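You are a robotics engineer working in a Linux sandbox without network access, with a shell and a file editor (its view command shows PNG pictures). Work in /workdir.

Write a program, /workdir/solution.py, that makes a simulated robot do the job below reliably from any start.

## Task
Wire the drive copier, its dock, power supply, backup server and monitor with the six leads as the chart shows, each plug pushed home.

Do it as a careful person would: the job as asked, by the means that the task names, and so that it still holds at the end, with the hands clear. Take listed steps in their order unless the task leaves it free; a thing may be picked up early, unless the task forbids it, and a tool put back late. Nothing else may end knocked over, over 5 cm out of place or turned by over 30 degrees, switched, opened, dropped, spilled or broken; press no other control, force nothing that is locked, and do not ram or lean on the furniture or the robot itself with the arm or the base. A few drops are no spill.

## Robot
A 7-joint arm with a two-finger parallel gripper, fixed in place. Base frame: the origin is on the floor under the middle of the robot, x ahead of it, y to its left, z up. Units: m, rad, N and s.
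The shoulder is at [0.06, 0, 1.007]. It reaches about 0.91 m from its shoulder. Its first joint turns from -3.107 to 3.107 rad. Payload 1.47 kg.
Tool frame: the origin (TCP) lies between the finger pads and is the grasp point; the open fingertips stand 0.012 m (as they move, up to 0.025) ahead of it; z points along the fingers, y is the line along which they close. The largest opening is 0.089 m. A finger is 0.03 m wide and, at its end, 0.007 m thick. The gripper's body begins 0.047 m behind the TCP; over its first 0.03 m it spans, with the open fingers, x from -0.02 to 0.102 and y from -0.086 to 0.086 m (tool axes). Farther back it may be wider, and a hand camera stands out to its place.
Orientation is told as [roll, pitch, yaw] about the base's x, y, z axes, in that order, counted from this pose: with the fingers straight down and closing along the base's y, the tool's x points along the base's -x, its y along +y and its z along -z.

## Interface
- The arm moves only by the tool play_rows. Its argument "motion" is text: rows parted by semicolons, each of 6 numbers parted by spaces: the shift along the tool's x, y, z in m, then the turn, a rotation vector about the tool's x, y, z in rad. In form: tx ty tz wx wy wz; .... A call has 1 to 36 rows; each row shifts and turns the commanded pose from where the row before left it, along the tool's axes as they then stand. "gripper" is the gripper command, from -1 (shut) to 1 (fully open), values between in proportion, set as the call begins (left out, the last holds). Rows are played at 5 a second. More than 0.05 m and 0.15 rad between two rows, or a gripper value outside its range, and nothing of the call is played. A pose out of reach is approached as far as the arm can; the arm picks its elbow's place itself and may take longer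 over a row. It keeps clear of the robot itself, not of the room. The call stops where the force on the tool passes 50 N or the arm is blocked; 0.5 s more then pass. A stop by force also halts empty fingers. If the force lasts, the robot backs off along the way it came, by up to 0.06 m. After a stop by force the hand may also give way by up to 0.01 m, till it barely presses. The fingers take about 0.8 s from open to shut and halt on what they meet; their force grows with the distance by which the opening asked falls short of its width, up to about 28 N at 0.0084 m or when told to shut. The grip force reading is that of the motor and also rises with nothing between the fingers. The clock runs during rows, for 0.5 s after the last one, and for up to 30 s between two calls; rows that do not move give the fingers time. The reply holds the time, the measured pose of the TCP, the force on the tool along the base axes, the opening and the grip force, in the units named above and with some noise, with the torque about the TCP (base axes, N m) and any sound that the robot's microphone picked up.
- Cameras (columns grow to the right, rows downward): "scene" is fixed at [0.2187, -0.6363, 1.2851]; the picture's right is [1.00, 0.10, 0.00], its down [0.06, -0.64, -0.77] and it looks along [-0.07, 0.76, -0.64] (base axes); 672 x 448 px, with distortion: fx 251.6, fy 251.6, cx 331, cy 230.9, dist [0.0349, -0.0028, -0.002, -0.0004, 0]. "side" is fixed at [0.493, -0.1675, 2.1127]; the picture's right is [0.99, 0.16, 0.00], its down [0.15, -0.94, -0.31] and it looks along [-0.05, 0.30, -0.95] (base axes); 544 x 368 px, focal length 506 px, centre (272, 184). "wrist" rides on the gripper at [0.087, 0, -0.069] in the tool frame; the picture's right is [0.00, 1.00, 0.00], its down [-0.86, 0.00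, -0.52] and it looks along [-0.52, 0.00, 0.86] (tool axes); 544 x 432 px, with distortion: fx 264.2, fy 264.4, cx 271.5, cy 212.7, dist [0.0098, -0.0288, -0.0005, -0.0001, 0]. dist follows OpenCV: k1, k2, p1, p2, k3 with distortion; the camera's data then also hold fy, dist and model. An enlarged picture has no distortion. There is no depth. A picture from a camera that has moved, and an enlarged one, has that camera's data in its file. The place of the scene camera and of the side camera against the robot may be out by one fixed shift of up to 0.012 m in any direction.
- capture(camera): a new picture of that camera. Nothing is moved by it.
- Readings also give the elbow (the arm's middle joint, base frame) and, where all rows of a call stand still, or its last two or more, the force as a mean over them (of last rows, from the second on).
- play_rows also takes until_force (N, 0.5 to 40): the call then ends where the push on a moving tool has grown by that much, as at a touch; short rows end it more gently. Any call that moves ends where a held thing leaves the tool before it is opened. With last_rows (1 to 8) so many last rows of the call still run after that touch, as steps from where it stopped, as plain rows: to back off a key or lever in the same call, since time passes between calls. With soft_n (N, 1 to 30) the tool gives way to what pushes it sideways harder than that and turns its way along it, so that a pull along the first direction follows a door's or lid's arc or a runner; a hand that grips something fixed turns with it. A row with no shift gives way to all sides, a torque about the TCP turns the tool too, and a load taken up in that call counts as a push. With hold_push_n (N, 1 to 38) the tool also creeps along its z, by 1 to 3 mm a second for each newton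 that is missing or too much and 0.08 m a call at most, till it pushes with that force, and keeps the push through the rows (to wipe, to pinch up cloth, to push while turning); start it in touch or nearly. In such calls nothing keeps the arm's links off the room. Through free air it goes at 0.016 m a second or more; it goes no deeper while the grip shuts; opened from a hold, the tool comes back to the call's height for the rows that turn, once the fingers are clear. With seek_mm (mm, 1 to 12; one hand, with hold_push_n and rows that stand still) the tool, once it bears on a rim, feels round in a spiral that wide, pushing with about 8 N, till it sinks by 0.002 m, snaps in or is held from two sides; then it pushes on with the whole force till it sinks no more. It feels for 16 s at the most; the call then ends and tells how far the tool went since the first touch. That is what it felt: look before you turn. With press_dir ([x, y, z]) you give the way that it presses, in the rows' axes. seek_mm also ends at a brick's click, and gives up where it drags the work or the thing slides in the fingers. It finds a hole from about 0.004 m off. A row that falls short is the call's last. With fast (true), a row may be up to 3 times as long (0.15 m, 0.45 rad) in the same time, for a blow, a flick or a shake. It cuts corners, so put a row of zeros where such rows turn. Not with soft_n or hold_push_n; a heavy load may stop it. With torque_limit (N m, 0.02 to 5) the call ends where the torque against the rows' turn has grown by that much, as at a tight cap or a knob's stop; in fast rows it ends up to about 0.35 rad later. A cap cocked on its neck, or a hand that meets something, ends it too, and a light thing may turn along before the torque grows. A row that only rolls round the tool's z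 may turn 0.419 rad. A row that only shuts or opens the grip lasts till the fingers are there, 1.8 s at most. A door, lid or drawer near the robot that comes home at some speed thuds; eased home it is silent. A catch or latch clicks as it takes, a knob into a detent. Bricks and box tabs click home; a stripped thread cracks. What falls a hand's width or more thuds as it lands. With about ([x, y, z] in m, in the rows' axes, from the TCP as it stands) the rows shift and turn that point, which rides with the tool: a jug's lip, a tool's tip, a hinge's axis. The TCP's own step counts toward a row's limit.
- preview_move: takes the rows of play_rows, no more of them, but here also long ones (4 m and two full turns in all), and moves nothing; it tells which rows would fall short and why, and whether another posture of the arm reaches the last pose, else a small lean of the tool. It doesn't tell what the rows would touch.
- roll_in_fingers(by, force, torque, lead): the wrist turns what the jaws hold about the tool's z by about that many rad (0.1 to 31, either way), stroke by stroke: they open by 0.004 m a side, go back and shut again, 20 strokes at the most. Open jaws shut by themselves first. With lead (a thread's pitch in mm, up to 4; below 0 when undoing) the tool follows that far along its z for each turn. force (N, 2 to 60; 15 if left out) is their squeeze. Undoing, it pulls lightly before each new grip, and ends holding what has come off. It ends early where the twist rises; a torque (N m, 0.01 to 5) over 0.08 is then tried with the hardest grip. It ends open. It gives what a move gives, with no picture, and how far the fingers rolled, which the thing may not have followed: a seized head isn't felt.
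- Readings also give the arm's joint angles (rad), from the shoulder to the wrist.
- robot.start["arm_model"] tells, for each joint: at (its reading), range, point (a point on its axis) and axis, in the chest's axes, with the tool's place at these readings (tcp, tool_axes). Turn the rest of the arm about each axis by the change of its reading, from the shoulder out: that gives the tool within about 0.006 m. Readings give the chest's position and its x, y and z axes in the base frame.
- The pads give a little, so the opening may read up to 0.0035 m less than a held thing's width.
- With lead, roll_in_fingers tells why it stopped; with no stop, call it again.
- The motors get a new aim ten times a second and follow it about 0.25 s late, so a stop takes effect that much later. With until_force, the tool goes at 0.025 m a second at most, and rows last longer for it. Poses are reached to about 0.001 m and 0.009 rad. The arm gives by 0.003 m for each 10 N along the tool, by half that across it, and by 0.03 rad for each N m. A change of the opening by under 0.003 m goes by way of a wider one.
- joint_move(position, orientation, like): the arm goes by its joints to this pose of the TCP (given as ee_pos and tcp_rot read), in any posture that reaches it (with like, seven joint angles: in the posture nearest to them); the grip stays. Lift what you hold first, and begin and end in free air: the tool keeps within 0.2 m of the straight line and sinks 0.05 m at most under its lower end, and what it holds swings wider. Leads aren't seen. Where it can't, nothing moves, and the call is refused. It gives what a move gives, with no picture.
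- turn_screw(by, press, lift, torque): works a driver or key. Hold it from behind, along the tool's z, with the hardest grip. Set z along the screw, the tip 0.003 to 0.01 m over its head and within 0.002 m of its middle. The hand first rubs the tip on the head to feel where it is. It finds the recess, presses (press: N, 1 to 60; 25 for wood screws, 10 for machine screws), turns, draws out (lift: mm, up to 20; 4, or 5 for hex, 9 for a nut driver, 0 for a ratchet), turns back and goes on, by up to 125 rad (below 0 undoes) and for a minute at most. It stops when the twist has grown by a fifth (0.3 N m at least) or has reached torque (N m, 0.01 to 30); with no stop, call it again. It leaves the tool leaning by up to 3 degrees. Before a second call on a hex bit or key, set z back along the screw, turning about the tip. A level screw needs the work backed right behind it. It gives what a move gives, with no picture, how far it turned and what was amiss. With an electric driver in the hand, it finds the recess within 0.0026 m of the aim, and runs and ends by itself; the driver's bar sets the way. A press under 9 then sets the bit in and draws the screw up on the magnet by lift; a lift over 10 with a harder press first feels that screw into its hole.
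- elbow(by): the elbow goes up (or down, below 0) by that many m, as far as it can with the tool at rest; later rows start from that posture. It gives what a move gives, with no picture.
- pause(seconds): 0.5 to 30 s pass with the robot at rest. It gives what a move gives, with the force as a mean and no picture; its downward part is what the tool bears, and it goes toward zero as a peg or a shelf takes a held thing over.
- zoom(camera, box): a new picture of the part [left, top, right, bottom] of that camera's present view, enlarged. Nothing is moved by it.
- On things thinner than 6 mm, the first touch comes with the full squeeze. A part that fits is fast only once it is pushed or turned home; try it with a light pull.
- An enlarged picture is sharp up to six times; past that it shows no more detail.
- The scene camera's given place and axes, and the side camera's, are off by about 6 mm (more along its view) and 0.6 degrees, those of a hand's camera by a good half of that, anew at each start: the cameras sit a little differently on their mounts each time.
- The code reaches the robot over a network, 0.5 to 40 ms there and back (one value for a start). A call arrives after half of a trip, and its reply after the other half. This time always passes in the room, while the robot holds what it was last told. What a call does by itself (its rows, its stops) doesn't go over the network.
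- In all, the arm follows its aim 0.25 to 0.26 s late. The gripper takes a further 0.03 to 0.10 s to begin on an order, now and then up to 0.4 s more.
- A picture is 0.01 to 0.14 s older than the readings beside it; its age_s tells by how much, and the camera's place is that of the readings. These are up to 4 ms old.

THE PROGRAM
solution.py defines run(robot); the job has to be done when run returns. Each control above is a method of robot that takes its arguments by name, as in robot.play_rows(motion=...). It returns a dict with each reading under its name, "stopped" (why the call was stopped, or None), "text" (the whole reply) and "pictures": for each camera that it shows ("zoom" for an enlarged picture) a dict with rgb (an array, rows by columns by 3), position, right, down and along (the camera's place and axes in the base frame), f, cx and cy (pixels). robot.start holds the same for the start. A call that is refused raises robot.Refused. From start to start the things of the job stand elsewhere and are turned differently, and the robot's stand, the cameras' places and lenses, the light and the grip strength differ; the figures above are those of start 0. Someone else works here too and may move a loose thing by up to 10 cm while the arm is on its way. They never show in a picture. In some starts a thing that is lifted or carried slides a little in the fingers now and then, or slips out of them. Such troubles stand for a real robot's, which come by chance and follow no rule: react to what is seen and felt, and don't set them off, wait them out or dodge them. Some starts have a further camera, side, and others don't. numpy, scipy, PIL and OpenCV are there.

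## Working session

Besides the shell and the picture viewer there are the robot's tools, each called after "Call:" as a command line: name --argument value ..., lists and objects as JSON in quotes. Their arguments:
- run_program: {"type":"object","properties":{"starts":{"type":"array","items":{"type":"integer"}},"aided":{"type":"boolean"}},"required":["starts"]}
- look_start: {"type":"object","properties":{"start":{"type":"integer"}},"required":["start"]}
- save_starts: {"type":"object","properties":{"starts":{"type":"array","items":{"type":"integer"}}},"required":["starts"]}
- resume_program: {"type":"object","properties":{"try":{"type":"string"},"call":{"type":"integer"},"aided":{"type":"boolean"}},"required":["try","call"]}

Start 0 reads:
time: 0.0
ee_pos: [0.3817, 0.0877, 1.0914]
tcp_rot: [0.0, 0.0, 0.0]
force: [0.4, -0.4, 0.2]
ft_torque: [0.02, -0.02, 0.01]
width: 0.0889
grip_force: 0.1
joint angles: [1.175, -0.653, -0.625, 2.126, -0.363, 1.571, -2.489]
elbow: [0.0304, -0.1444, 1.2675]
chest position: [0.0001, -0.0, 1.0071]
chest axes: [[1.0, 0.0, 0.0], [0.0, 1.0, 0.0], [0.0, 0.0, 1.0]]
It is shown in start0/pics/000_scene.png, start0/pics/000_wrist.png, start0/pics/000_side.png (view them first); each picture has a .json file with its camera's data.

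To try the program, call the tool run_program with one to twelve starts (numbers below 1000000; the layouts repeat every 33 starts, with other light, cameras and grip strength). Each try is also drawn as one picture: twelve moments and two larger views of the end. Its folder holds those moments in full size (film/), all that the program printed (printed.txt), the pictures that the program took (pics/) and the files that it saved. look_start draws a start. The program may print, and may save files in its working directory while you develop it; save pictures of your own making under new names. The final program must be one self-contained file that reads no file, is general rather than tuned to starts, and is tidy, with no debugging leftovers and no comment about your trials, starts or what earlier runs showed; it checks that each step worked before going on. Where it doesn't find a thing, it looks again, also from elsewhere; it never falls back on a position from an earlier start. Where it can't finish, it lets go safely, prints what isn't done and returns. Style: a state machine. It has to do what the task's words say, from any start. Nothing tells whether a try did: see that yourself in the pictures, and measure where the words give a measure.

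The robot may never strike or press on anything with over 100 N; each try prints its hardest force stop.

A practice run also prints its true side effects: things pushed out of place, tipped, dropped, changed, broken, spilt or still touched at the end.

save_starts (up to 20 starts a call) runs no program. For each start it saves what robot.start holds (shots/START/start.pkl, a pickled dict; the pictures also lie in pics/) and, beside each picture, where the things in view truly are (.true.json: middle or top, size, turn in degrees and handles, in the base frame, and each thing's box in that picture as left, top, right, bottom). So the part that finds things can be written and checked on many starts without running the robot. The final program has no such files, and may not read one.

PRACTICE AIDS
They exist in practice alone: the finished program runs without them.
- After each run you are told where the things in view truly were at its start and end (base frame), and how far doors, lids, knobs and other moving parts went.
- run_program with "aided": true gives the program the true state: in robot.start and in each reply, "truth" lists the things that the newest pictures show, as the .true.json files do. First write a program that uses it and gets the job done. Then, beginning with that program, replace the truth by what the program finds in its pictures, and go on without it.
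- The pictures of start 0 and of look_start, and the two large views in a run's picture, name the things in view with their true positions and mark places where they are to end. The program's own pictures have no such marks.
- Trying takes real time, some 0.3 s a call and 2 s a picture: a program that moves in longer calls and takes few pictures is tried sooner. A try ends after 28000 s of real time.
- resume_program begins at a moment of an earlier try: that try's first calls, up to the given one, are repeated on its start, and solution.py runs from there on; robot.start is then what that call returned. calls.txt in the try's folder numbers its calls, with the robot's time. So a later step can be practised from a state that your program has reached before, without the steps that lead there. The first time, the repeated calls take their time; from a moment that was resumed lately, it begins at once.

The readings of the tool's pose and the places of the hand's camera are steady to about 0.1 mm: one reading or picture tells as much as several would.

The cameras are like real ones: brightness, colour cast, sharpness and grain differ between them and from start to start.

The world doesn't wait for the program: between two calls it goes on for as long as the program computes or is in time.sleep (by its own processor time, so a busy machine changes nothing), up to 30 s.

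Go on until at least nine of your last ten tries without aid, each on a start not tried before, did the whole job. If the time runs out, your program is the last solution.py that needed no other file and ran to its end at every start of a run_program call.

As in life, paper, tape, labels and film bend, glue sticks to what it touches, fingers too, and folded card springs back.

```bash
cd /workdir; ls -laR . | head -50; cat start0/pics/*.json; nproc; free -g; python3 -c "import sys, numpy, scipy, cv2; print(sys.version, numpy.__version__, scipy.__version__, cv2.__version__)"; pip list 2>/dev/null
```

```text
.:
total 16
drwxr-xr-x  4 agent agent 4096 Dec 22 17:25 .
drwxr-xr-x 22 root  root  4096 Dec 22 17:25 ..
drwxr-xr-x  2 agent agent 4096 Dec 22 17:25 pics
drwxr-xr-x  3 agent agent 4096 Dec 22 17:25 start0

./pics:
total 8
drwxr-xr-x 2 agent agent 4096 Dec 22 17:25 .
drwxr-xr-x 4 agent agent 4096 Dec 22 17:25 ..

./start0:
total 12
drwxr-xr-x 3 agent agent 4096 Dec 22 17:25 .
drwxr-xr-x 4 agent agent 4096 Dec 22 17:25 ..
drwxr-xr-x 2 agent agent 4096 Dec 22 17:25 pics

./start0/pics:
total 1060
drwxr-xr-x 2 agent agent   4096 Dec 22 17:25 .
drwxr-xr-x 3 agent agent   4096 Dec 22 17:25 ..
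-rw-r--r-- 1 agent agent    277 Jan  1  1970 000_scene.json
-rw-r--r-- 1 agent agent 418468 Jan  1  1970 000_scene.png
-rw-r--r-- 1 agent agent    196 Jan  1  1970 000_side.json
-rw-r--r-- 1 agent agent 317710 Jan  1  1970 000_side.png
-rw-r--r-- 1 agent agent    276 Jan  1  1970 000_wrist.json
-rw-r--r-- 1 agent agent 320183 Jan  1  1970 000_wrist.png
{"position": [0.2187, -0.6363, 1.2851], "right": [0.9953, 0.0968, 0.0], "down": [0.0621, -0.6383, -0.7673], "along": [-0.0743, 0.7637, -0.6413], "f": 251.6, "cx": 331.0, "cy": 230.9, "fy": 251.6, "dist": [0.0349, -0.0028, -0.002, -0.0004, 0], "model": "radial", "age_s": 0.038}{"position": [0.493, -0.1675, 2.1127], "right": [0.9871, 0.1603, 0.0], "down": [0.1526, -0.9399, -0.3055], "along": [-0.049, 0.3016, -0.9522], "f": 505.5, "cx": 272.0, "cy": 184.0, "age_s": 0.031}{"position": [0.2952, 0.0872, 1.1614], "right": [0.0009, 1.0, 0.0001], "down": [0.8567, -0.0009, 0.5158], "along": [0.5158, -0.0004, -0.8567], "f": 264.2, "cx": 271.5, "cy": 212.7, "fy": 264.4, "dist": [0.0098, -0.0288, -0.0005, -0.0001, 0], "model": "radial", "age_s": 0.014}2
               total        used        free      shared  buff/cache   available
Mem:               3           0           3           0           0           3
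Swap:              0           0           0
3.13.15 (main, Aug  5 2026, 12:25:43) [GCC 15.3.0] 2.3.5 1.16.1 4.12.0
```

View /workdir/start0/pics/000_scene.png

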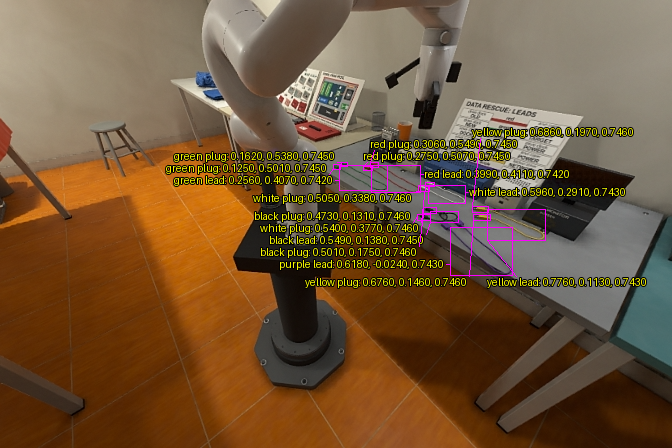

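View /workdir/start0/pics/000_wrist.png

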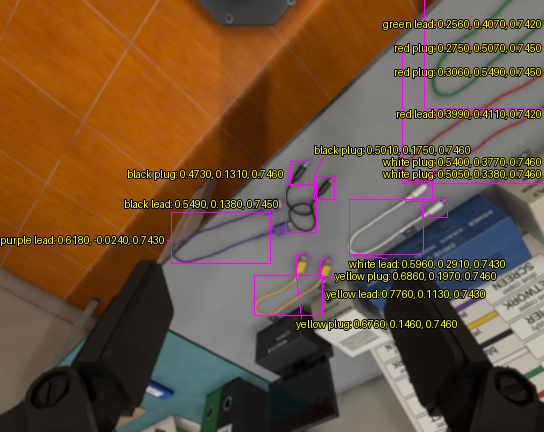

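View /workdir/start0/pics/000_side.png

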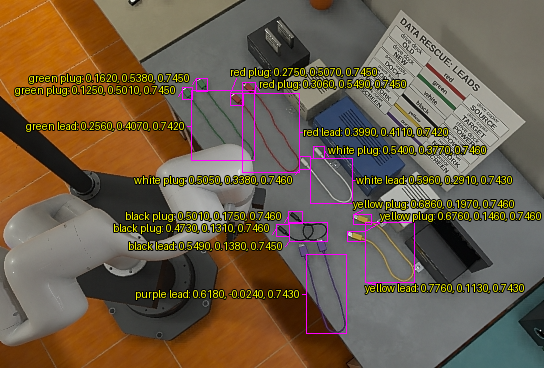

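Call:
save_starts --starts '[0,1,2,3,4,5,6,7,8,9,10,11,12,13,14,15,16,17,18,19]'

```text
shots/0: start.pkl, pics/000_scene.true.json, pics/000_wrist.true.json, pics/000_side.true.json
shots/1: start.pkl, pics/000_scene.true.json, pics/000_wrist.true.json, pics/000_side.true.json
shots/2: start.pkl, pics/000_scene.true.json, pics/000_wrist.true.json, pics/000_side.true.json
shots/3: start.pkl, pics/000_scene.true.json, pics/000_wrist.true.json, pics/000_side.true.json
shots/4: start.pkl, pics/000_scene.true.json, pics/000_wrist.true.json, pics/000_side.true.json
shots/5: start.pkl, pics/000_scene.true.json, pics/000_wrist.true.json, pics/000_side.true.json
shots/6: start.pkl, pics/000_scene.true.json, pics/000_wrist.true.json, pics/000_side.true.json
shots/7: start.pkl, pics/000_scene.true.json, pics/000_wrist.true.json, pics/000_side.true.json
shots/8: start.pkl, pics/000_scene.true.json, pics/000_wrist.true.json, pics/000_side.true.json
shots/9: start.pkl, pics/000_scene.true.json, pics/000_wrist.true.json, pics/000_side.true.json
shots/10: start.pkl, pics/000_scene.true.json, pics/000_wrist.true.json, pics/000_side.true.json
shots/11: start.pkl, pics/000_scene.true.json, pics/000_wrist.true.json, pics/000_side.true.json
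shots/12: start.pkl, pics/000_scene.true.json, pics/000_wrist.true.json, pics/000_side.true.json
shots/13: start.pkl, pics/000_scene.true.json, pics/000_wrist.true.json, pics/000_side.true.json
shots/14: start.pkl, pics/000_scene.true.json, pics/000_wrist.true.json, pics/000_side.true.json
shots/15: start.pkl, pics/000_scene.true.json, pics/000_wrist.true.json, pics/000_side.true.json
shots/16: start.pkl, pics/000_scene.true.json, pics/000_wrist.true.json, pics/000_side.true.json
shots/17: start.pkl, pics/000_scene.true.json, pics/000_wrist.true.json, pics/000_side.true.json
shots/18: start.pkl, pics/000_scene.true.json, pics/000_wrist.true.json, pics/000_side.true.json
shots/19: start.pkl, pics/000_scene.true.json, pics/000_wrist.true.json, pics/000_side.true.json
```

```bash
cd /workdir; ls -R shots | head -40
```

```text
shots:
0
1
10
11
12
13
14
15
16
17
18
19
2
3
4
5
6
7
8
9

shots/0:
pics
start.pkl

shots/0/pics:
000_scene.json
000_scene.png
000_scene.true.json
000_side.json
000_side.png
000_side.true.json
000_wrist.json
000_wrist.png
000_wrist.true.json

shots/1:
pics
start.pkl
```

Call:
save_starts --starts '[20,21,22,23,24,25,26,27,28,29,30,31,32]'

```text
shots/20: start.pkl, pics/000_scene.true.json, pics/000_wrist.true.json, pics/000_side.true.json
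shots/21: start.pkl, pics/000_scene.true.json, pics/000_wrist.true.json, pics/000_side.true.json
shots/22: start.pkl, pics/000_scene.true.json, pics/000_wrist.true.json, pics/000_side.true.json
shots/23: start.pkl, pics/000_scene.true.json, pics/000_wrist.true.json, pics/000_side.true.json
shots/24: start.pkl, pics/000_scene.true.json, pics/000_wrist.true.json, pics/000_side.true.json
shots/25: start.pkl, pics/000_scene.true.json, pics/000_wrist.true.json, pics/000_side.true.json
shots/26: start.pkl, pics/000_scene.true.json, pics/000_wrist.true.json, pics/000_side.true.json
shots/27: start.pkl, pics/000_scene.true.json, pics/000_wrist.true.json, pics/000_side.true.json
shots/28: start.pkl, pics/000_scene.true.json, pics/000_wrist.true.json, pics/000_side.true.json
shots/29: start.pkl, pics/000_scene.true.json, pics/000_wrist.true.json, pics/000_side.true.json
shots/30: start.pkl, pics/000_scene.true.json, pics/000_wrist.true.json, pics/000_side.true.json
shots/31: start.pkl, pics/000_scene.true.json, pics/000_wrist.true.json, pics/000_side.true.json
shots/32: start.pkl, pics/000_scene.true.json, pics/000_wrist.true.json, pics/000_side.true.json
```

```bash
cd /workdir; mkdir -p v; cat > montage.py <<'E'
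import sys,cv2,numpy as np
def montage(files,out,cols=3,scale=1.0,labels=None):
    ims=[cv2.imread(f) if isinstance(f,str) else f for f in files]
    ims=[cv2.resize(i,None,fx=scale,fy=scale,interpolation=cv2.INTER_CUBIC if scale>1 else cv2.INTER_AREA) for i in ims]
    h=max(i.shape[0] for i in ims);w=max(i.shape[1] for i in ims)
    rows=(len(ims)+cols-1)//cols
    M=np.zeros((rows*h,cols*w,3),np.uint8)
    for k,i in enumerate(ims):
        i=i.copy()
        if labels: cv2.putText(i,str(labels[k]),(4,16),0,0.55,(0,255,255),1)
        M[k//cols*h:k//cols*h+i.shape[0],k%cols*w:k%cols*w+i.shape[1]]=i
    cv2.imwrite(out,M)
E
python3 -c "
from montage import *
import os
print([s for s in range(33) if os.path.exists(f'shots/{s}/pics/000_side.png')])
montage([f'shots/{s}/pics/000_side.png' for s in range(9)],'v/a.png',3,1.0,list(range(9)))
montage([f'shots/{s}/pics/000_wrist.png' for s in range(9)],'v/b.png',3,1.0,list(range(9)))
montage([f'shots/{s}/pics/000_scene.png' for s in range(6)],'v/c.png',2,1.0,list(range(9)))
"
```

```text
[0, 1, 2, 3, 4, 5, 6, 7, 8, 9, 10, 11, 12, 13, 14, 15, 16, 17, 18, 19, 20, 21, 22, 23, 24, 25, 26, 27, 28, 29, 30, 31, 32]
```

View /workdir/v/a.png

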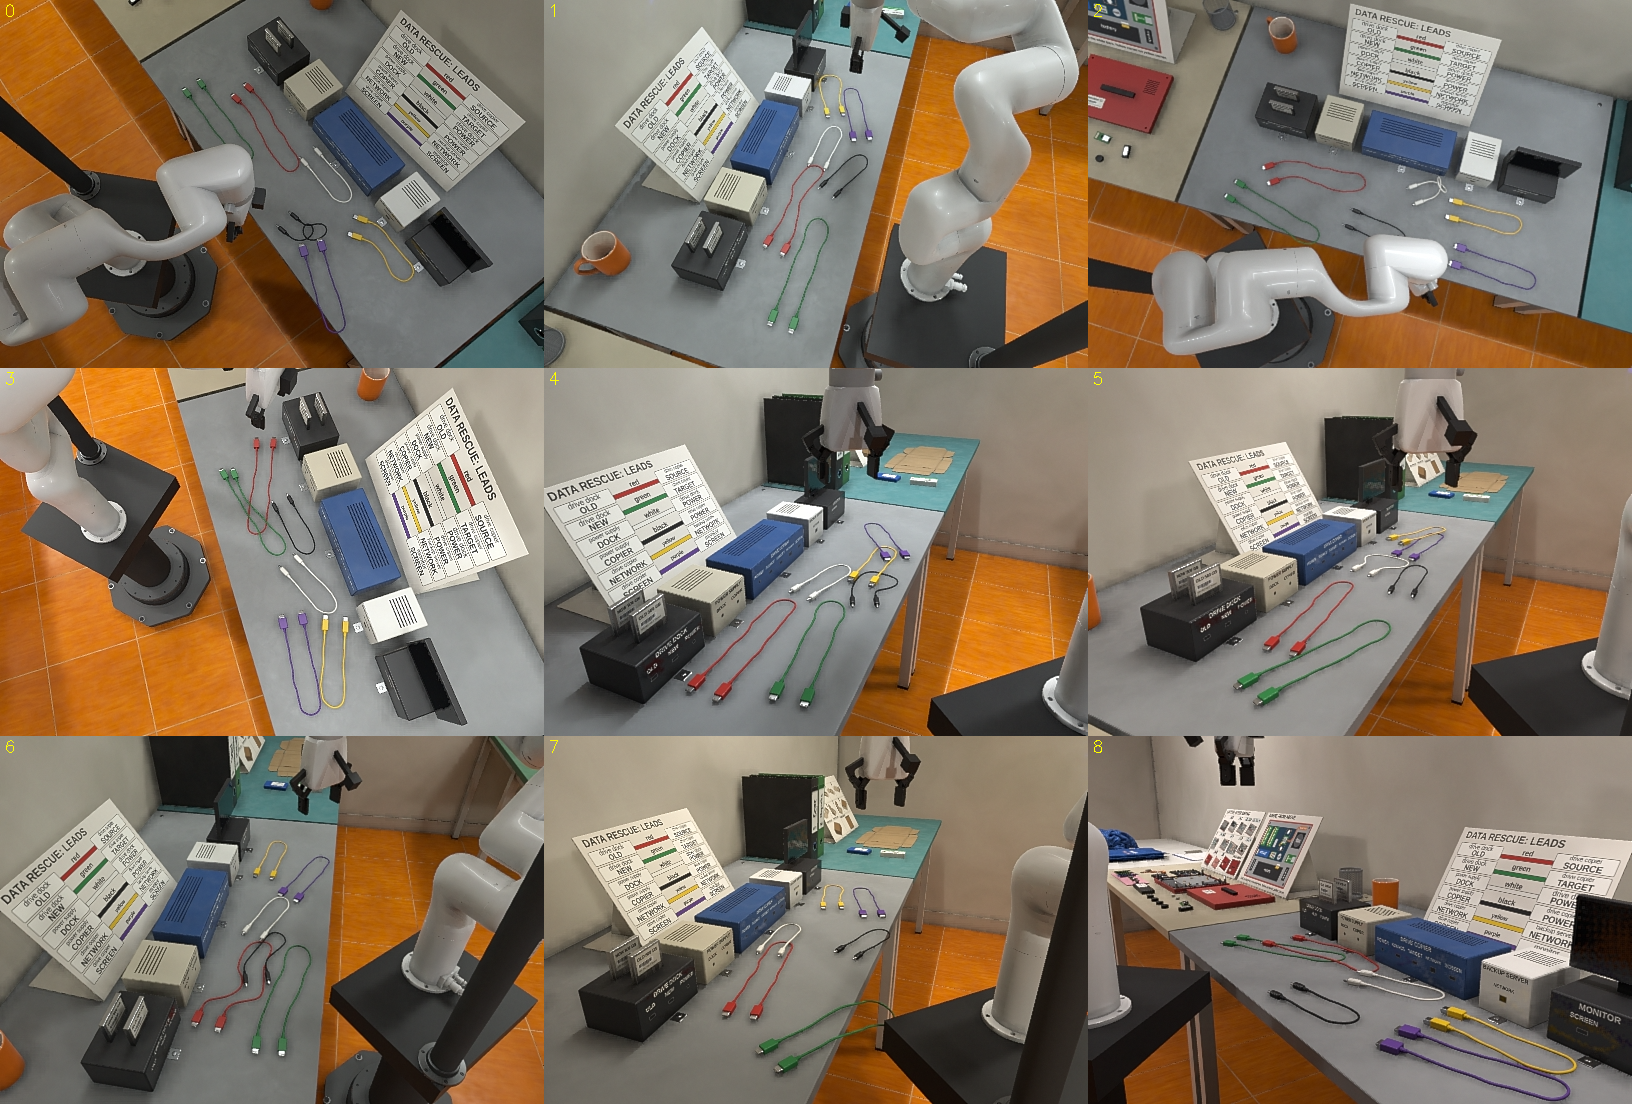

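View /workdir/v/b.png

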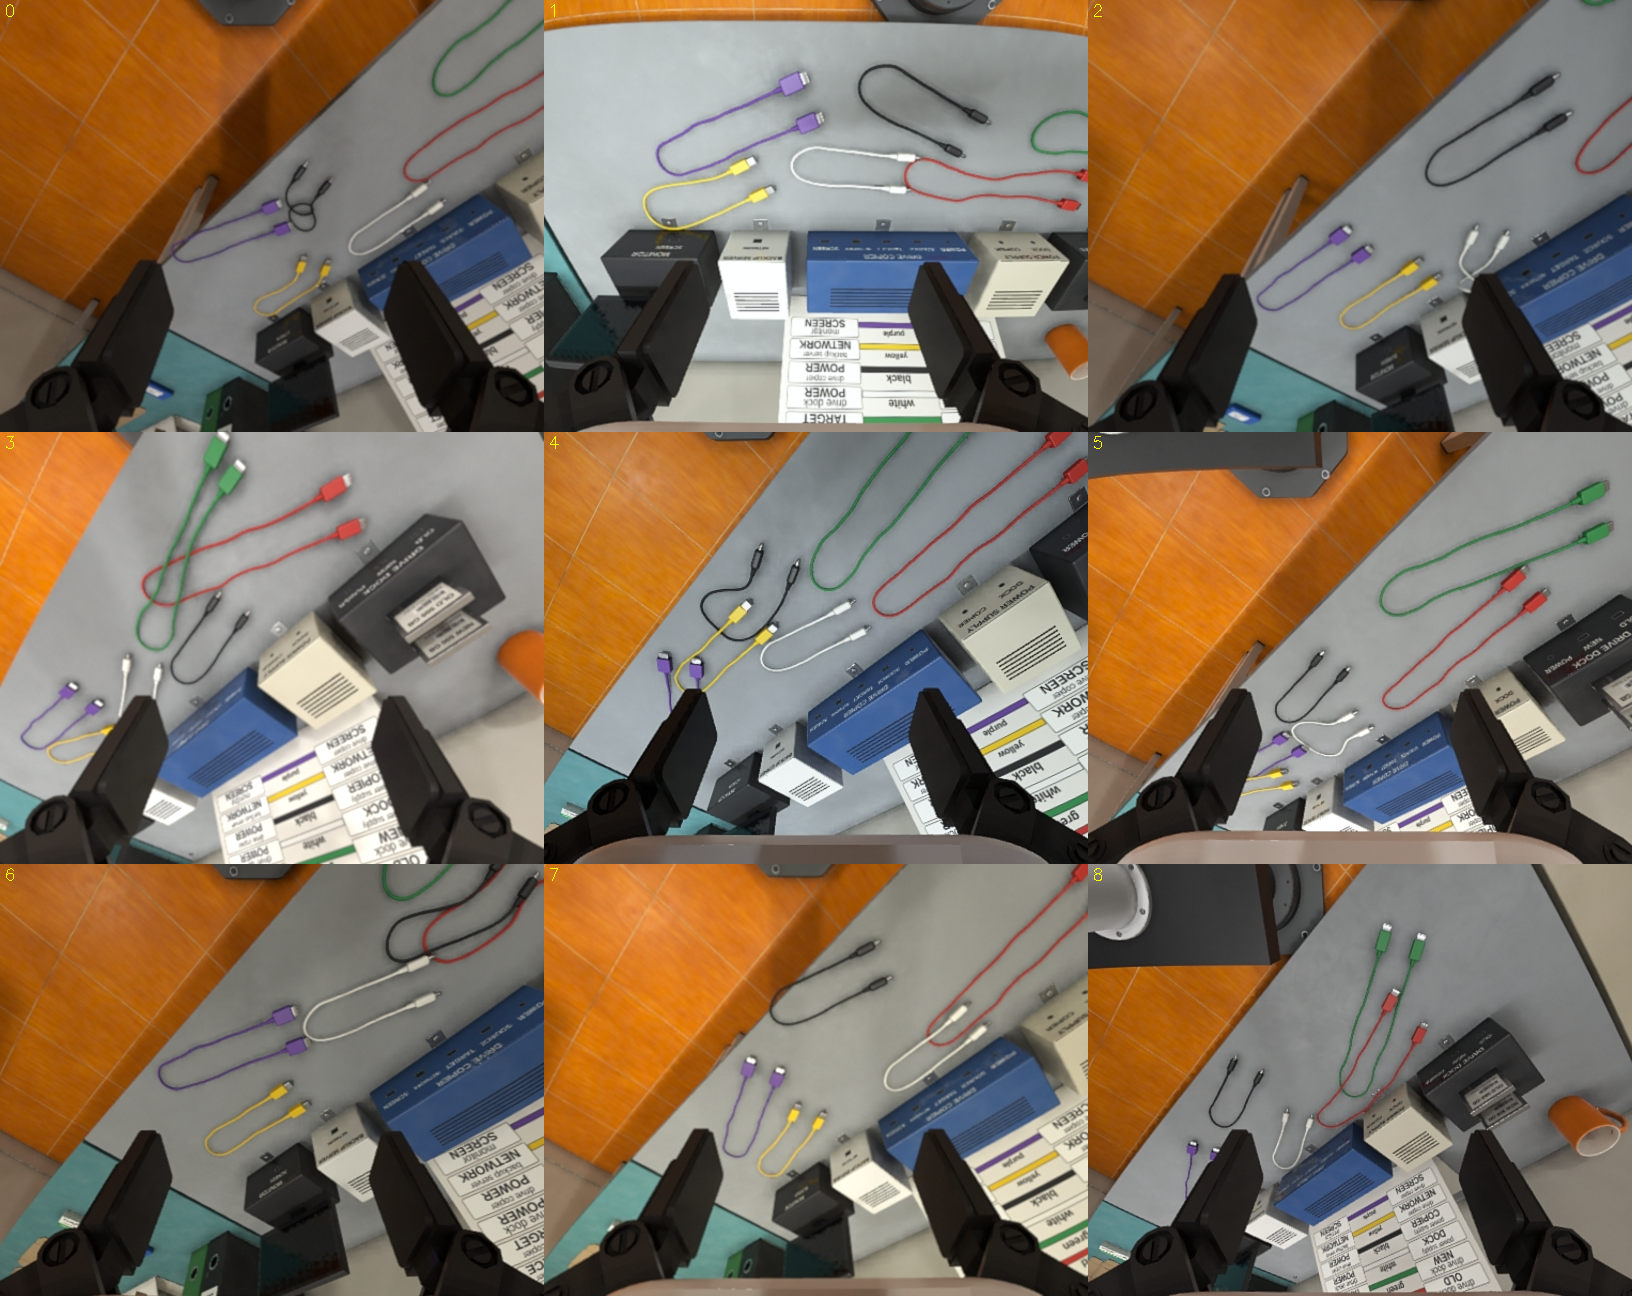

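```bash
cd /workdir; python3 -c "
from montage import *
import os
montage([f'shots/{s}/pics/000_side.png' for s in range(9,21)],'v/a.png',3,1.0,list(range(9,21)))
montage([f'shots/{s}/pics/000_side.png' for s in range(21,33)],'v/b.png',3,1.0,list(range(21,33)))
"
python3 - <<'E'
import json,pickle,numpy as np
for s in range(33):
    T={}
    for c in ['scene','side','wrist']:
        for t in json.load(open(f'/workdir/shots/{s}/pics/000_{c}.true.json'))['things']:
            T[(t['name'],tuple(t['centre']))]=t
    d=pickle.load(open(f'/workdir/shots/{s}/start.pkl','rb'))
    print(s,d['ee_pos'],d['tcp_rot'],d['width'],d['chest position'], sorted(set(k[0] for k in T if 'plug' not in k[0] and 'lead' not in k[0])), len([k for k in T if 'plug' in k[0]]), set(t['foot_top_z'][0] for t in T.values() if 'foot_top_z' in t))
    if s<3:
        for t in T.values():
            if 'plug' in t['name']: print('   ',t)
E
```

```text
0 [0.3817, 0.0877, 1.0914] [0.0, 0.0, 0.0] 0.0889 [0.0001, -0.0, 1.0071] [] 10 {0.74}
    {'name': 'red plug', 'centre': [0.275, 0.507, 0.745], 'size': [0.017, 0.011, 0.047], 'yaw': 54.0, 'tilt': 90, 'foot_top_z': [0.74, 0.751], 'box': [552, 25, 585, 66]}
    {'name': 'red plug', 'centre': [0.306, 0.549, 0.745], 'size': [0.017, 0.011, 0.047], 'yaw': 54.0, 'tilt': 90, 'foot_top_z': [0.74, 0.751], 'box': [569, 54, 593, 89]}
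    {'name': 'green plug', 'centre': [0.125, 0.501, 0.745], 'size': [0.017, 0.011, 0.047], 'yaw': 45.0, 'tilt': 90, 'foot_top_z': [0.74, 0.751]}
    {'name': 'green plug', 'centre': [0.162, 0.538, 0.745], 'size': [0.017, 0.011, 0.047], 'yaw': 45.0, 'tilt': 90, 'foot_top_z': [0.74, 0.751]}
    {'name': 'white plug', 'centre': [0.505, 0.338, 0.746], 'size': [0.012, 0.012, 0.048], 'yaw': 48.0, 'tilt': 90, 'foot_top_z': [0.74, 0.752], 'box': [405, 181, 432, 201]}
    {'name': 'white plug', 'centre': [0.54, 0.377, 0.746], 'size': [0.012, 0.012, 0.048], 'yaw': 48.0, 'tilt': 90, 'foot_top_z': [0.74, 0.752], 'box': [422, 199, 447, 217]}
    {'name': 'black plug', 'centre': [0.473, 0.131, 0.746], 'size': [0.012, 0.012, 0.048], 'yaw': 58.0, 'tilt': 90, 'foot_top_z': [0.74, 0.752], 'box': [290, 161, 309, 185]}
    {'name': 'black plug', 'centre': [0.501, 0.175, 0.746], 'size': [0.012, 0.012, 0.048], 'yaw': 58.0, 'tilt': 90, 'foot_top_z': [0.74, 0.752], 'box': [314, 176, 334, 199]}
    {'name': 'yellow plug', 'centre': [0.676, 0.146, 0.746], 'size': [0.015, 0.013, 0.051], 'yaw': 79.0, 'tilt': 90, 'foot_top_z': [0.74, 0.753], 'box': [296, 254, 307, 275]}
    {'name': 'yellow plug', 'centre': [0.686, 0.197, 0.746], 'size': [0.015, 0.013, 0.051], 'yaw': 79.0, 'tilt': 90, 'foot_top_z': [0.74, 0.753], 'box': [320, 259, 331, 278]}
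1 [0.3525, -0.3958, 1.0495] [0.0, 0.0, 0.0] 0.0888 [-0.0001, 0.0, 1.0068] [] 10 {0.74}
    {'name': 'red plug', 'centre': [0.42, 0.033, 0.745], 'size': [0.017, 0.011, 0.047], 'yaw': -9.0, 'tilt': 90, 'foot_top_z': [0.74, 0.751], 'box': [532, 169, 558, 184]}
    {'name': 'red plug', 'centre': [0.472, 0.025, 0.745], 'size': [0.017, 0.011, 0.047], 'yaw': -9.0, 'tilt': 90, 'foot_top_z': [0.74, 0.751], 'box': [512, 198, 538, 212]}
    {'name': 'green plug', 'centre': [0.338, 0.206, 0.745], 'size': [0.017, 0.011, 0.047], 'yaw': -2.0, 'tilt': 90, 'foot_top_z': [0.74, 0.751]}
    {'name': 'green plug', 'centre': [0.39, 0.204, 0.745], 'size': [0.017, 0.011, 0.047], 'yaw': -2.0, 'tilt': 90, 'foot_top_z': [0.74, 0.751]}
    {'name': 'white plug', 'centre': [0.395, -0.261, 0.746], 'size': [0.012, 0.012, 0.048], 'yaw': -4.0, 'tilt': 90, 'foot_top_z': [0.74, 0.752], 'box': [345, 153, 377, 162]}
    {'name': 'white plug', 'centre': [0.447, -0.264, 0.746], 'size': [0.012, 0.012, 0.048], 'yaw': -4.0, 'tilt': 90, 'foot_top_z': [0.74, 0.752], 'box': [338, 185, 369, 193]}
    {'name': 'black plug', 'centre': [0.337, -0.173, 0.746], 'size': [0.012, 0.012, 0.048], 'yaw': -24.0, 'tilt': 90, 'foot_top_z': [0.74, 0.752], 'box': [419, 107, 447, 125]}
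    {'name': 'black plug', 'centre': [0.384, -0.194, 0.746], 'size': [0.012, 0.012, 0.048], 'yaw': -24.0, 'tilt': 90, 'foot_top_z': [0.74, 0.752], 'box': [395, 142, 422, 158]}
    {'name': 'yellow plug', 'centre': [0.41, -0.502, 0.746], 'size': [0.015, 0.013, 0.051], 'yaw': 26.0, 'tilt': 90, 'foot_top_z': [0.74, 0.753], 'box': [183, 155, 214, 175]}
    {'name': 'yellow plug', 'centre': [0.457, -0.479, 0.746], 'size': [0.015, 0.013, 0.051], 'yaw': 26.0, 'tilt': 90, 'foot_top_z': [0.74, 0.753], 'box': [202, 185, 232, 203]}
2 [0.4628, -0.1235, 1.0205] [0.0, 0.0, 0.0] 0.089 [0.0002, -0.0, 1.007] [] 10 {0.74}
    {'name': 'red plug', 'centre': [0.278, 0.321, 0.745], 'size': [0.017, 0.011, 0.047], 'yaw': 81.0, 'tilt': 90, 'foot_top_z': [0.74, 0.751]}
    {'name': 'red plug', 'centre': [0.286, 0.373, 0.745], 'size': [0.017, 0.011, 0.047], 'yaw': 81.0, 'tilt': 90, 'foot_top_z': [0.74, 0.751]}
    {'name': 'green plug', 'centre': [0.14, 0.337, 0.745], 'size': [0.017, 0.011, 0.047], 'yaw': 30.0, 'tilt': 90, 'foot_top_z': [0.74, 0.751]}
    {'name': 'green plug', 'centre': [0.185, 0.363, 0.745], 'size': [0.017, 0.011, 0.047], 'yaw': 30.0, 'tilt': 90, 'foot_top_z': [0.74, 0.751]}
    {'name': 'white plug', 'centre': [0.623, 0.055, 0.746], 'size': [0.012, 0.012, 0.048], 'yaw': 80.0, 'tilt': 90, 'foot_top_z': [0.74, 0.752], 'box': [376, 224, 391, 249]}
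    {'name': 'white plug', 'centre': [0.633, 0.106, 0.746], 'size': [0.012, 0.012, 0.048], 'yaw': 80.0, 'tilt': 90, 'foot_top_z': [0.74, 0.752], 'box': [406, 229, 422, 254]}
    {'name': 'black plug', 'centre': [0.407, 0.09, 0.746], 'size': [0.012, 0.012, 0.048], 'yaw': 38.0, 'tilt': 90, 'foot_top_z': [0.74, 0.752], 'box': [433, 71, 474, 102]}
    {'name': 'black plug', 'centre': [0.448, 0.122, 0.746], 'size': [0.012, 0.012, 0.048], 'yaw': 38.0, 'tilt': 90, 'foot_top_z': [0.74, 0.752], 'box': [447, 109, 487, 136]}
    {'name': 'yellow plug', 'centre': [0.686, -0.035, 0.746], 'size': [0.015, 0.013, 0.051], 'yaw': 46.0, 'tilt': 90, 'foot_top_z': [0.74, 0.753], 'box': [310, 256, 337, 276]}
    {'name': 'yellow plug', 'centre': [0.722, 0.002, 0.746], 'size': [0.015, 0.013, 0.051], 'yaw': 46.0, 'tilt': 90, 'foot_top_z': [0.74, 0.753], 'box': [329, 272, 355, 291]}
3 [0.405, 0.3479, 1.0418] [0.0, 0.0, 0.0] 0.0887 [0.0001, -0.0, 1.0071] [] 10 {0.74}
4 [0.4409, 0.2432, 1.0387] [0.0, 0.0, 0.0] 0.089 [0.0001, -0.0, 1.0069] [] 10 {0.74}
5 [0.2687, 0.2647, 1.0295] [-0.001, 0.0, 0.0] 0.0889 [-0.0001, 0.0, 1.007] [] 10 {0.74}
6 [0.4193, 0.0628, 1.0452] [0.0, 0.0, 0.0] 0.0888 [-0.0, 0.0001, 1.007] [] 10 {0.74}
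7 [0.439, 0.0696, 1.0768] [0.0, 0.0, 0.0] 0.089 [0.0, 0.0, 1.0071] [] 10 {0.74}
8 [0.1871, 0.3543, 1.1125] [0.0, 0.0, 0.0] 0.0887 [0.0001, 0.0001, 1.007] [] 10 {0.74}
9 [0.1666, 0.3643, 1.0769] [0.0, 0.0, 0.0] 0.0886 [0.0001, 0.0001, 1.0071] [] 10 {0.74}
10 [0.4626, 0.0117, 1.0195] [0.0, 0.0, 0.002] 0.089 [-0.0, -0.0001, 1.007] [] 10 {0.74}
11 [0.4449, -0.0636, 1.1106] [0.0, 0.0, 0.0] 0.0887 [-0.0001, -0.0001, 1.0069] [] 10 {0.74}
12 [0.4456, 0.1898, 1.0967] [0.0, -0.002, 0.0] 0.0887 [0.0001, 0.0001, 1.0069] [] 10 {0.74}
13 [0.2308, 0.4123, 1.0727] [0.0, 0.0, 0.0] 0.0888 [0.0, 0.0001, 1.0069] [] 10 {0.74}
14 [0.3916, -0.006, 1.0637] [0.0, 0.0, 0.0] 0.0888 [0.0, 0.0001, 1.007] [] 10 {0.74}
15 [0.4446, -0.1281, 1.0357] [0.0, 0.0, 0.0] 0.0888 [0.0, -0.0001, 1.0069] [] 10 {0.74}
16 [0.0692, 0.4014, 1.0739] [0.0, 0.0, 0.0] 0.0888 [0.0, -0.0, 1.0069] [] 10 {0.74}
17 [0.3677, 0.1342, 1.0941] [0.0, 0.0, 0.0] 0.0888 [0.0001, -0.0001, 1.0068] [] 10 {0.74}
18 [0.424, 0.2047, 1.0348] [0.0, 0.0, 0.0] 0.0887 [-0.0, -0.0002, 1.007] [] 10 {0.74}
19 [0.1831, 0.3875, 1.1067] [0.0, 0.0, 0.0] 0.0887 [-0.0, -0.0, 1.007] [] 10 {0.74}
20 [0.4334, -0.1624, 1.0617] [0.0, 0.0, 0.0] 0.089 [-0.0001, 0.0001, 1.007] [] 10 {0.74}
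21 [0.3959, 0.0162, 1.0934] [0.0, 0.0, 0.0] 0.0889 [-0.0001, 0.0, 1.007] [] 10 {0.74}
22 [0.3237, 0.4177, 1.0201] [0.0, 0.0, 0.0] 0.0888 [-0.0001, -0.0, 1.007] [] 10 {0.74}
23 [0.3875, 0.2529, 1.052] [0.0, 0.0, 0.0] 0.0889 [-0.0002, -0.0, 1.0069] [] 10 {0.74}
24 [0.251, 0.3456, 1.065] [0.0, 0.0, 0.0] 0.0888 [-0.0001, 0.0003, 1.0071] [] 10 {0.74}
25 [0.1816, -0.3624, 1.0505] [0.0, 0.0, 0.0] 0.0886 [0.0001, 0.0001, 1.007] [] 10 {0.74}
26 [0.4156, -0.0543, 1.0212] [-0.001, -0.002, 0.0] 0.0889 [0.0001, -0.0, 1.007] [] 10 {0.74}
27 [0.0359, 0.3965, 1.0605] [0.0, 0.0, 0.0] 0.0889 [0.0, -0.0001, 1.007] [] 10 {0.74}
28 [0.1125, 0.4142, 1.0404] [0.0, 0.0, 0.0] 0.0889 [0.0001, -0.0001, 1.0071] [] 10 {0.74}
29 [0.375, 0.1127, 1.0653] [0.0, 0.0, 0.0] 0.089 [0.0001, -0.0001, 1.007] [] 10 {0.74}
30 [0.4108, 0.3409, 1.0334] [0.0, 0.0, 0.0] 0.0888 [0.0001, 0.0001, 1.0071] [] 10 {0.74}
31 [0.1914, 0.358, 1.0307] [0.0, 0.0, 0.0] 0.0886 [0.0, 0.0, 1.0071] [] 10 {0.74}
32 [0.4344, 0.1014, 1.055] [0.0, 0.0, 0.0] 0.0892 [-0.0, 0.0001, 1.0071] [] 10 {0.74}
```

View /workdir/v/a.png

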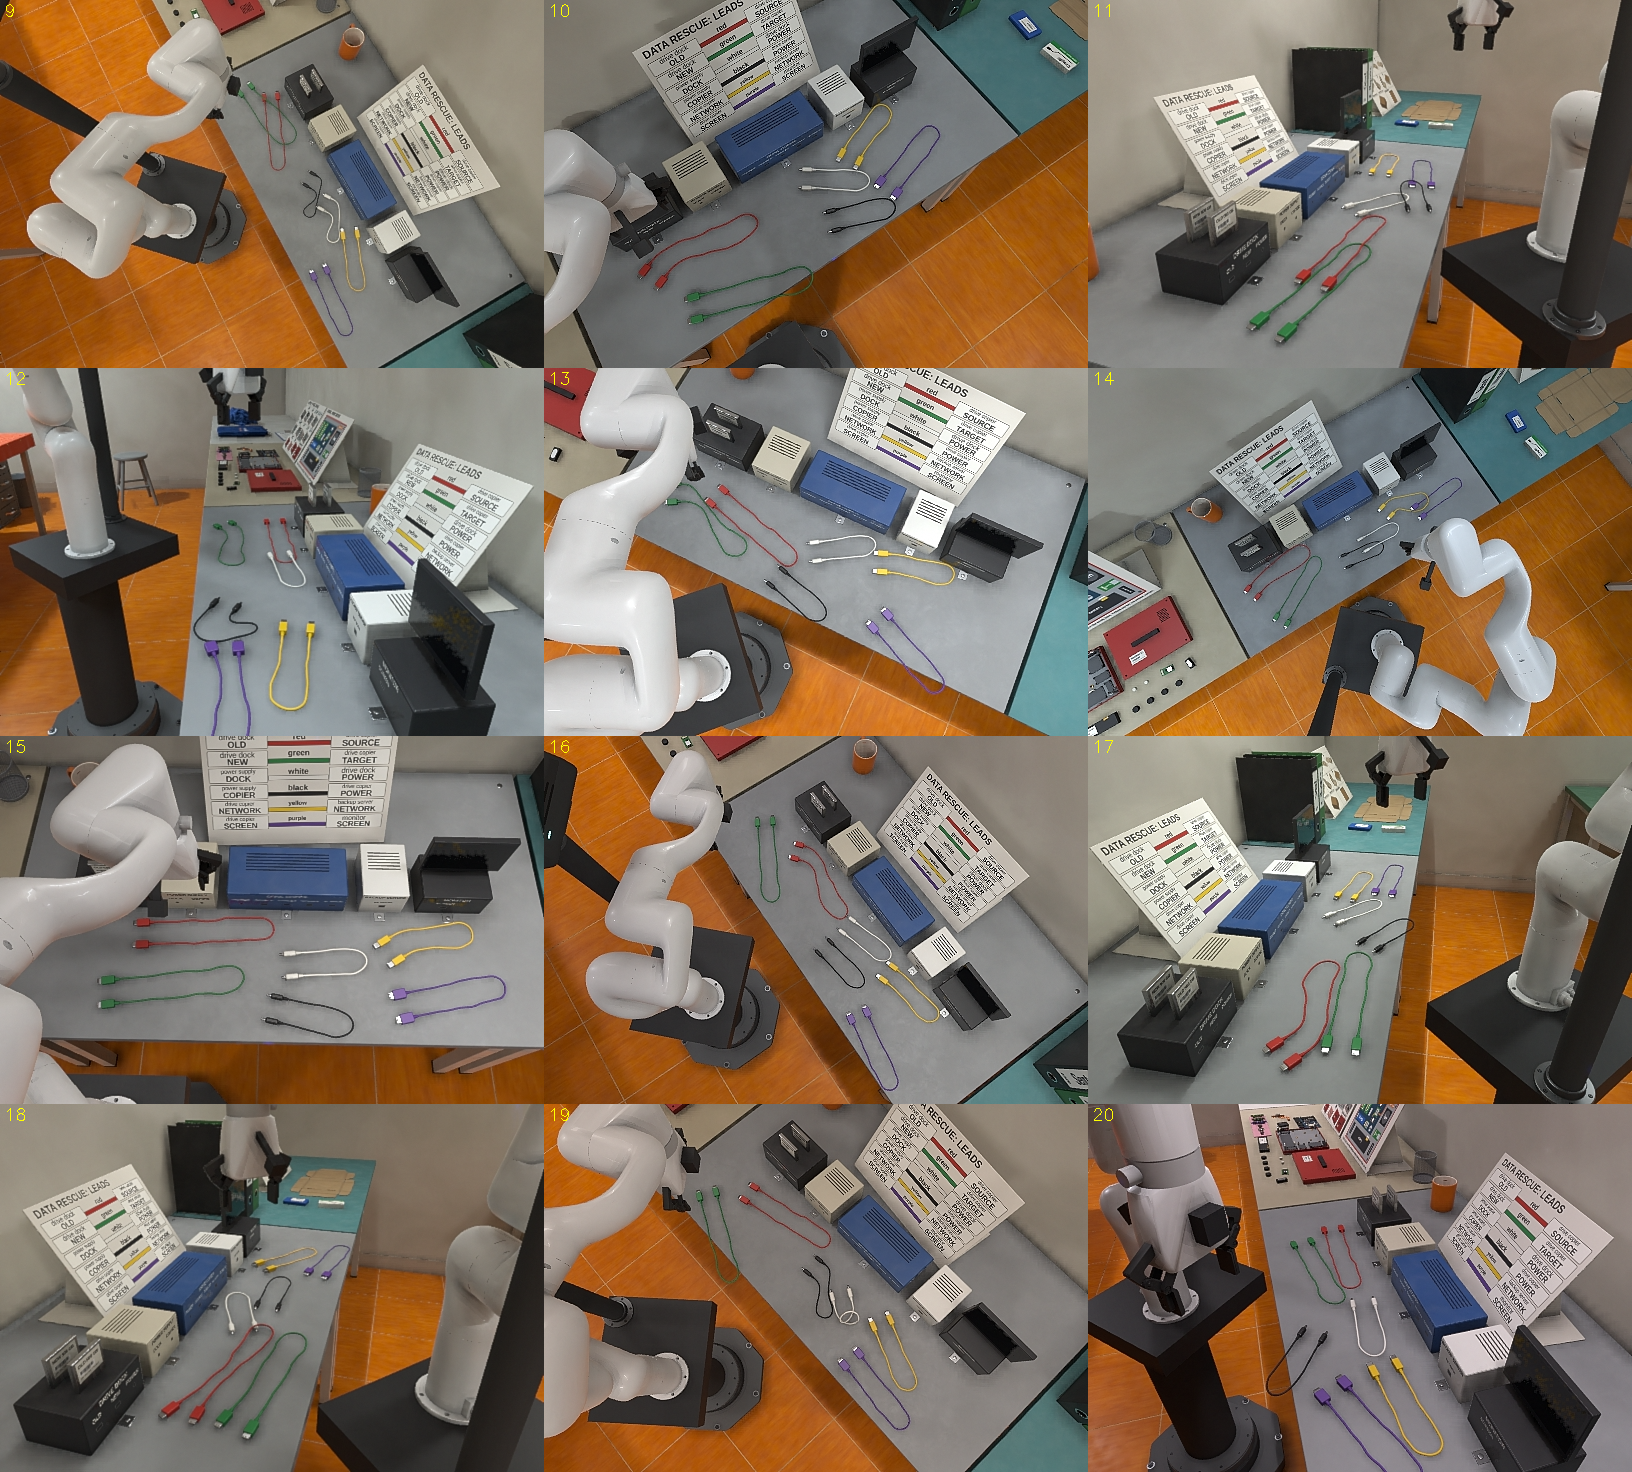

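View /workdir/v/b.png

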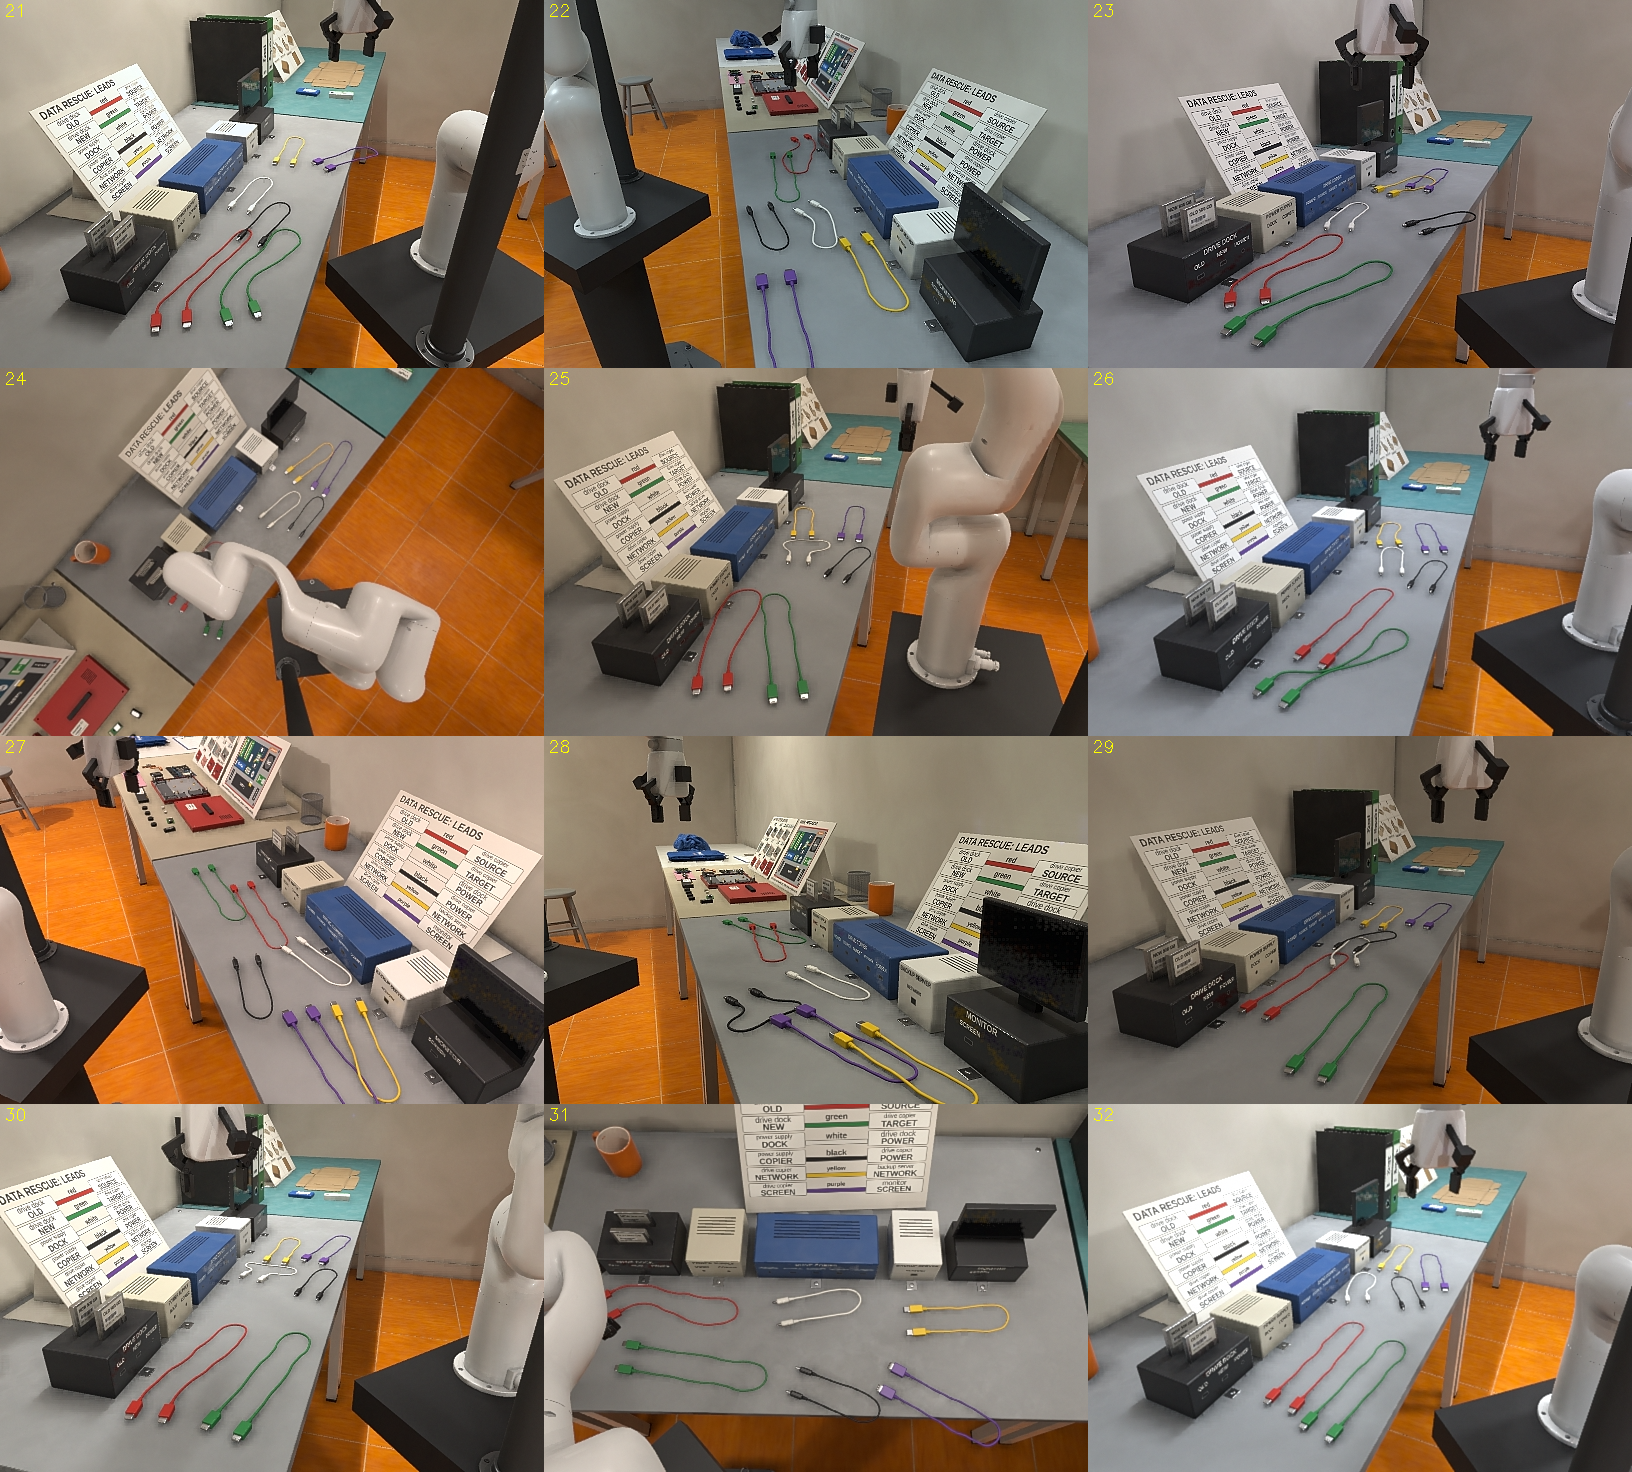

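```bash
cd /workdir; cat > geo.py <<'E'
import numpy as np, cv2, json, pickle
def ray(p,uv):
    uv=np.atleast_2d(np.array(uv,float))
    K=np.array([[p['f'],0,p['cx']],[0,p.get('fy',p['f']),p['cy']],[0,0,1]])
    d=np.array(p.get('dist',np.zeros(5)),float)
    n=cv2.undistortPoints(uv[:,None,:],K,d)[:,0]
    return n[:,:1]*np.array(p['right'])+n[:,1:]*np.array(p['down'])+np.array(p['along'])
def onz(p,uv,z):
    r=ray(p,uv);o=np.array(p['position'])
    return o+r*((z-o[2])/r[:,2:3])
def proj(p,X):
    X=np.atleast_2d(X)-np.array(p['position'])
    c=np.stack([X@np.array(p['right']),X@np.array(p['down']),X@np.array(p['along'])],1)
    K=np.array([[p['f'],0,p['cx']],[0,p.get('fy',p['f']),p['cy']],[0,0,1]])
    return cv2.projectPoints(c,np.zeros(3),np.zeros(3),K,np.array(p.get('dist',np.zeros(5)),float))[0][:,0]
E
python3 - <<'E'
from geo import *
d=pickle.load(open('shots/0/start.pkl','rb'))
p=d['pictures']['side']
print(onz(p,[[257,71],[353,185],[389,222],[418,267]],0.74))
# top views
from montage import montage
ims=[]
for s in [0,2,13,15,31,10]:
    p=pickle.load(open(f'shots/{s}/start.pkl','rb'))['pictures']['side']
    xs=np.arange(-0.2,1.1,0.002);ys=np.arange(0.9,-0.7,-0.002)
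    X=np.stack(np.meshgrid(xs,ys),-1).reshape(-1,2);X=np.c_[X,np.full(len(X),.74)]
    uv=proj(p,X).reshape(len(ys),len(xs),2).astype(np.float32)
    ims.append(cv2.remap(p['rgb'][...,::-1],uv[...,0],uv[...,1],cv2.INTER_LINEAR))
montage(ims,'v/a.png',3,0.8)
E
```

```text
[[0.31843909 0.61978724 0.74      ]
 [0.65071601 0.30134047 0.74      ]
 [0.76177787 0.20981852 0.74      ]
 [0.85064041 0.09759103 0.74      ]]
```

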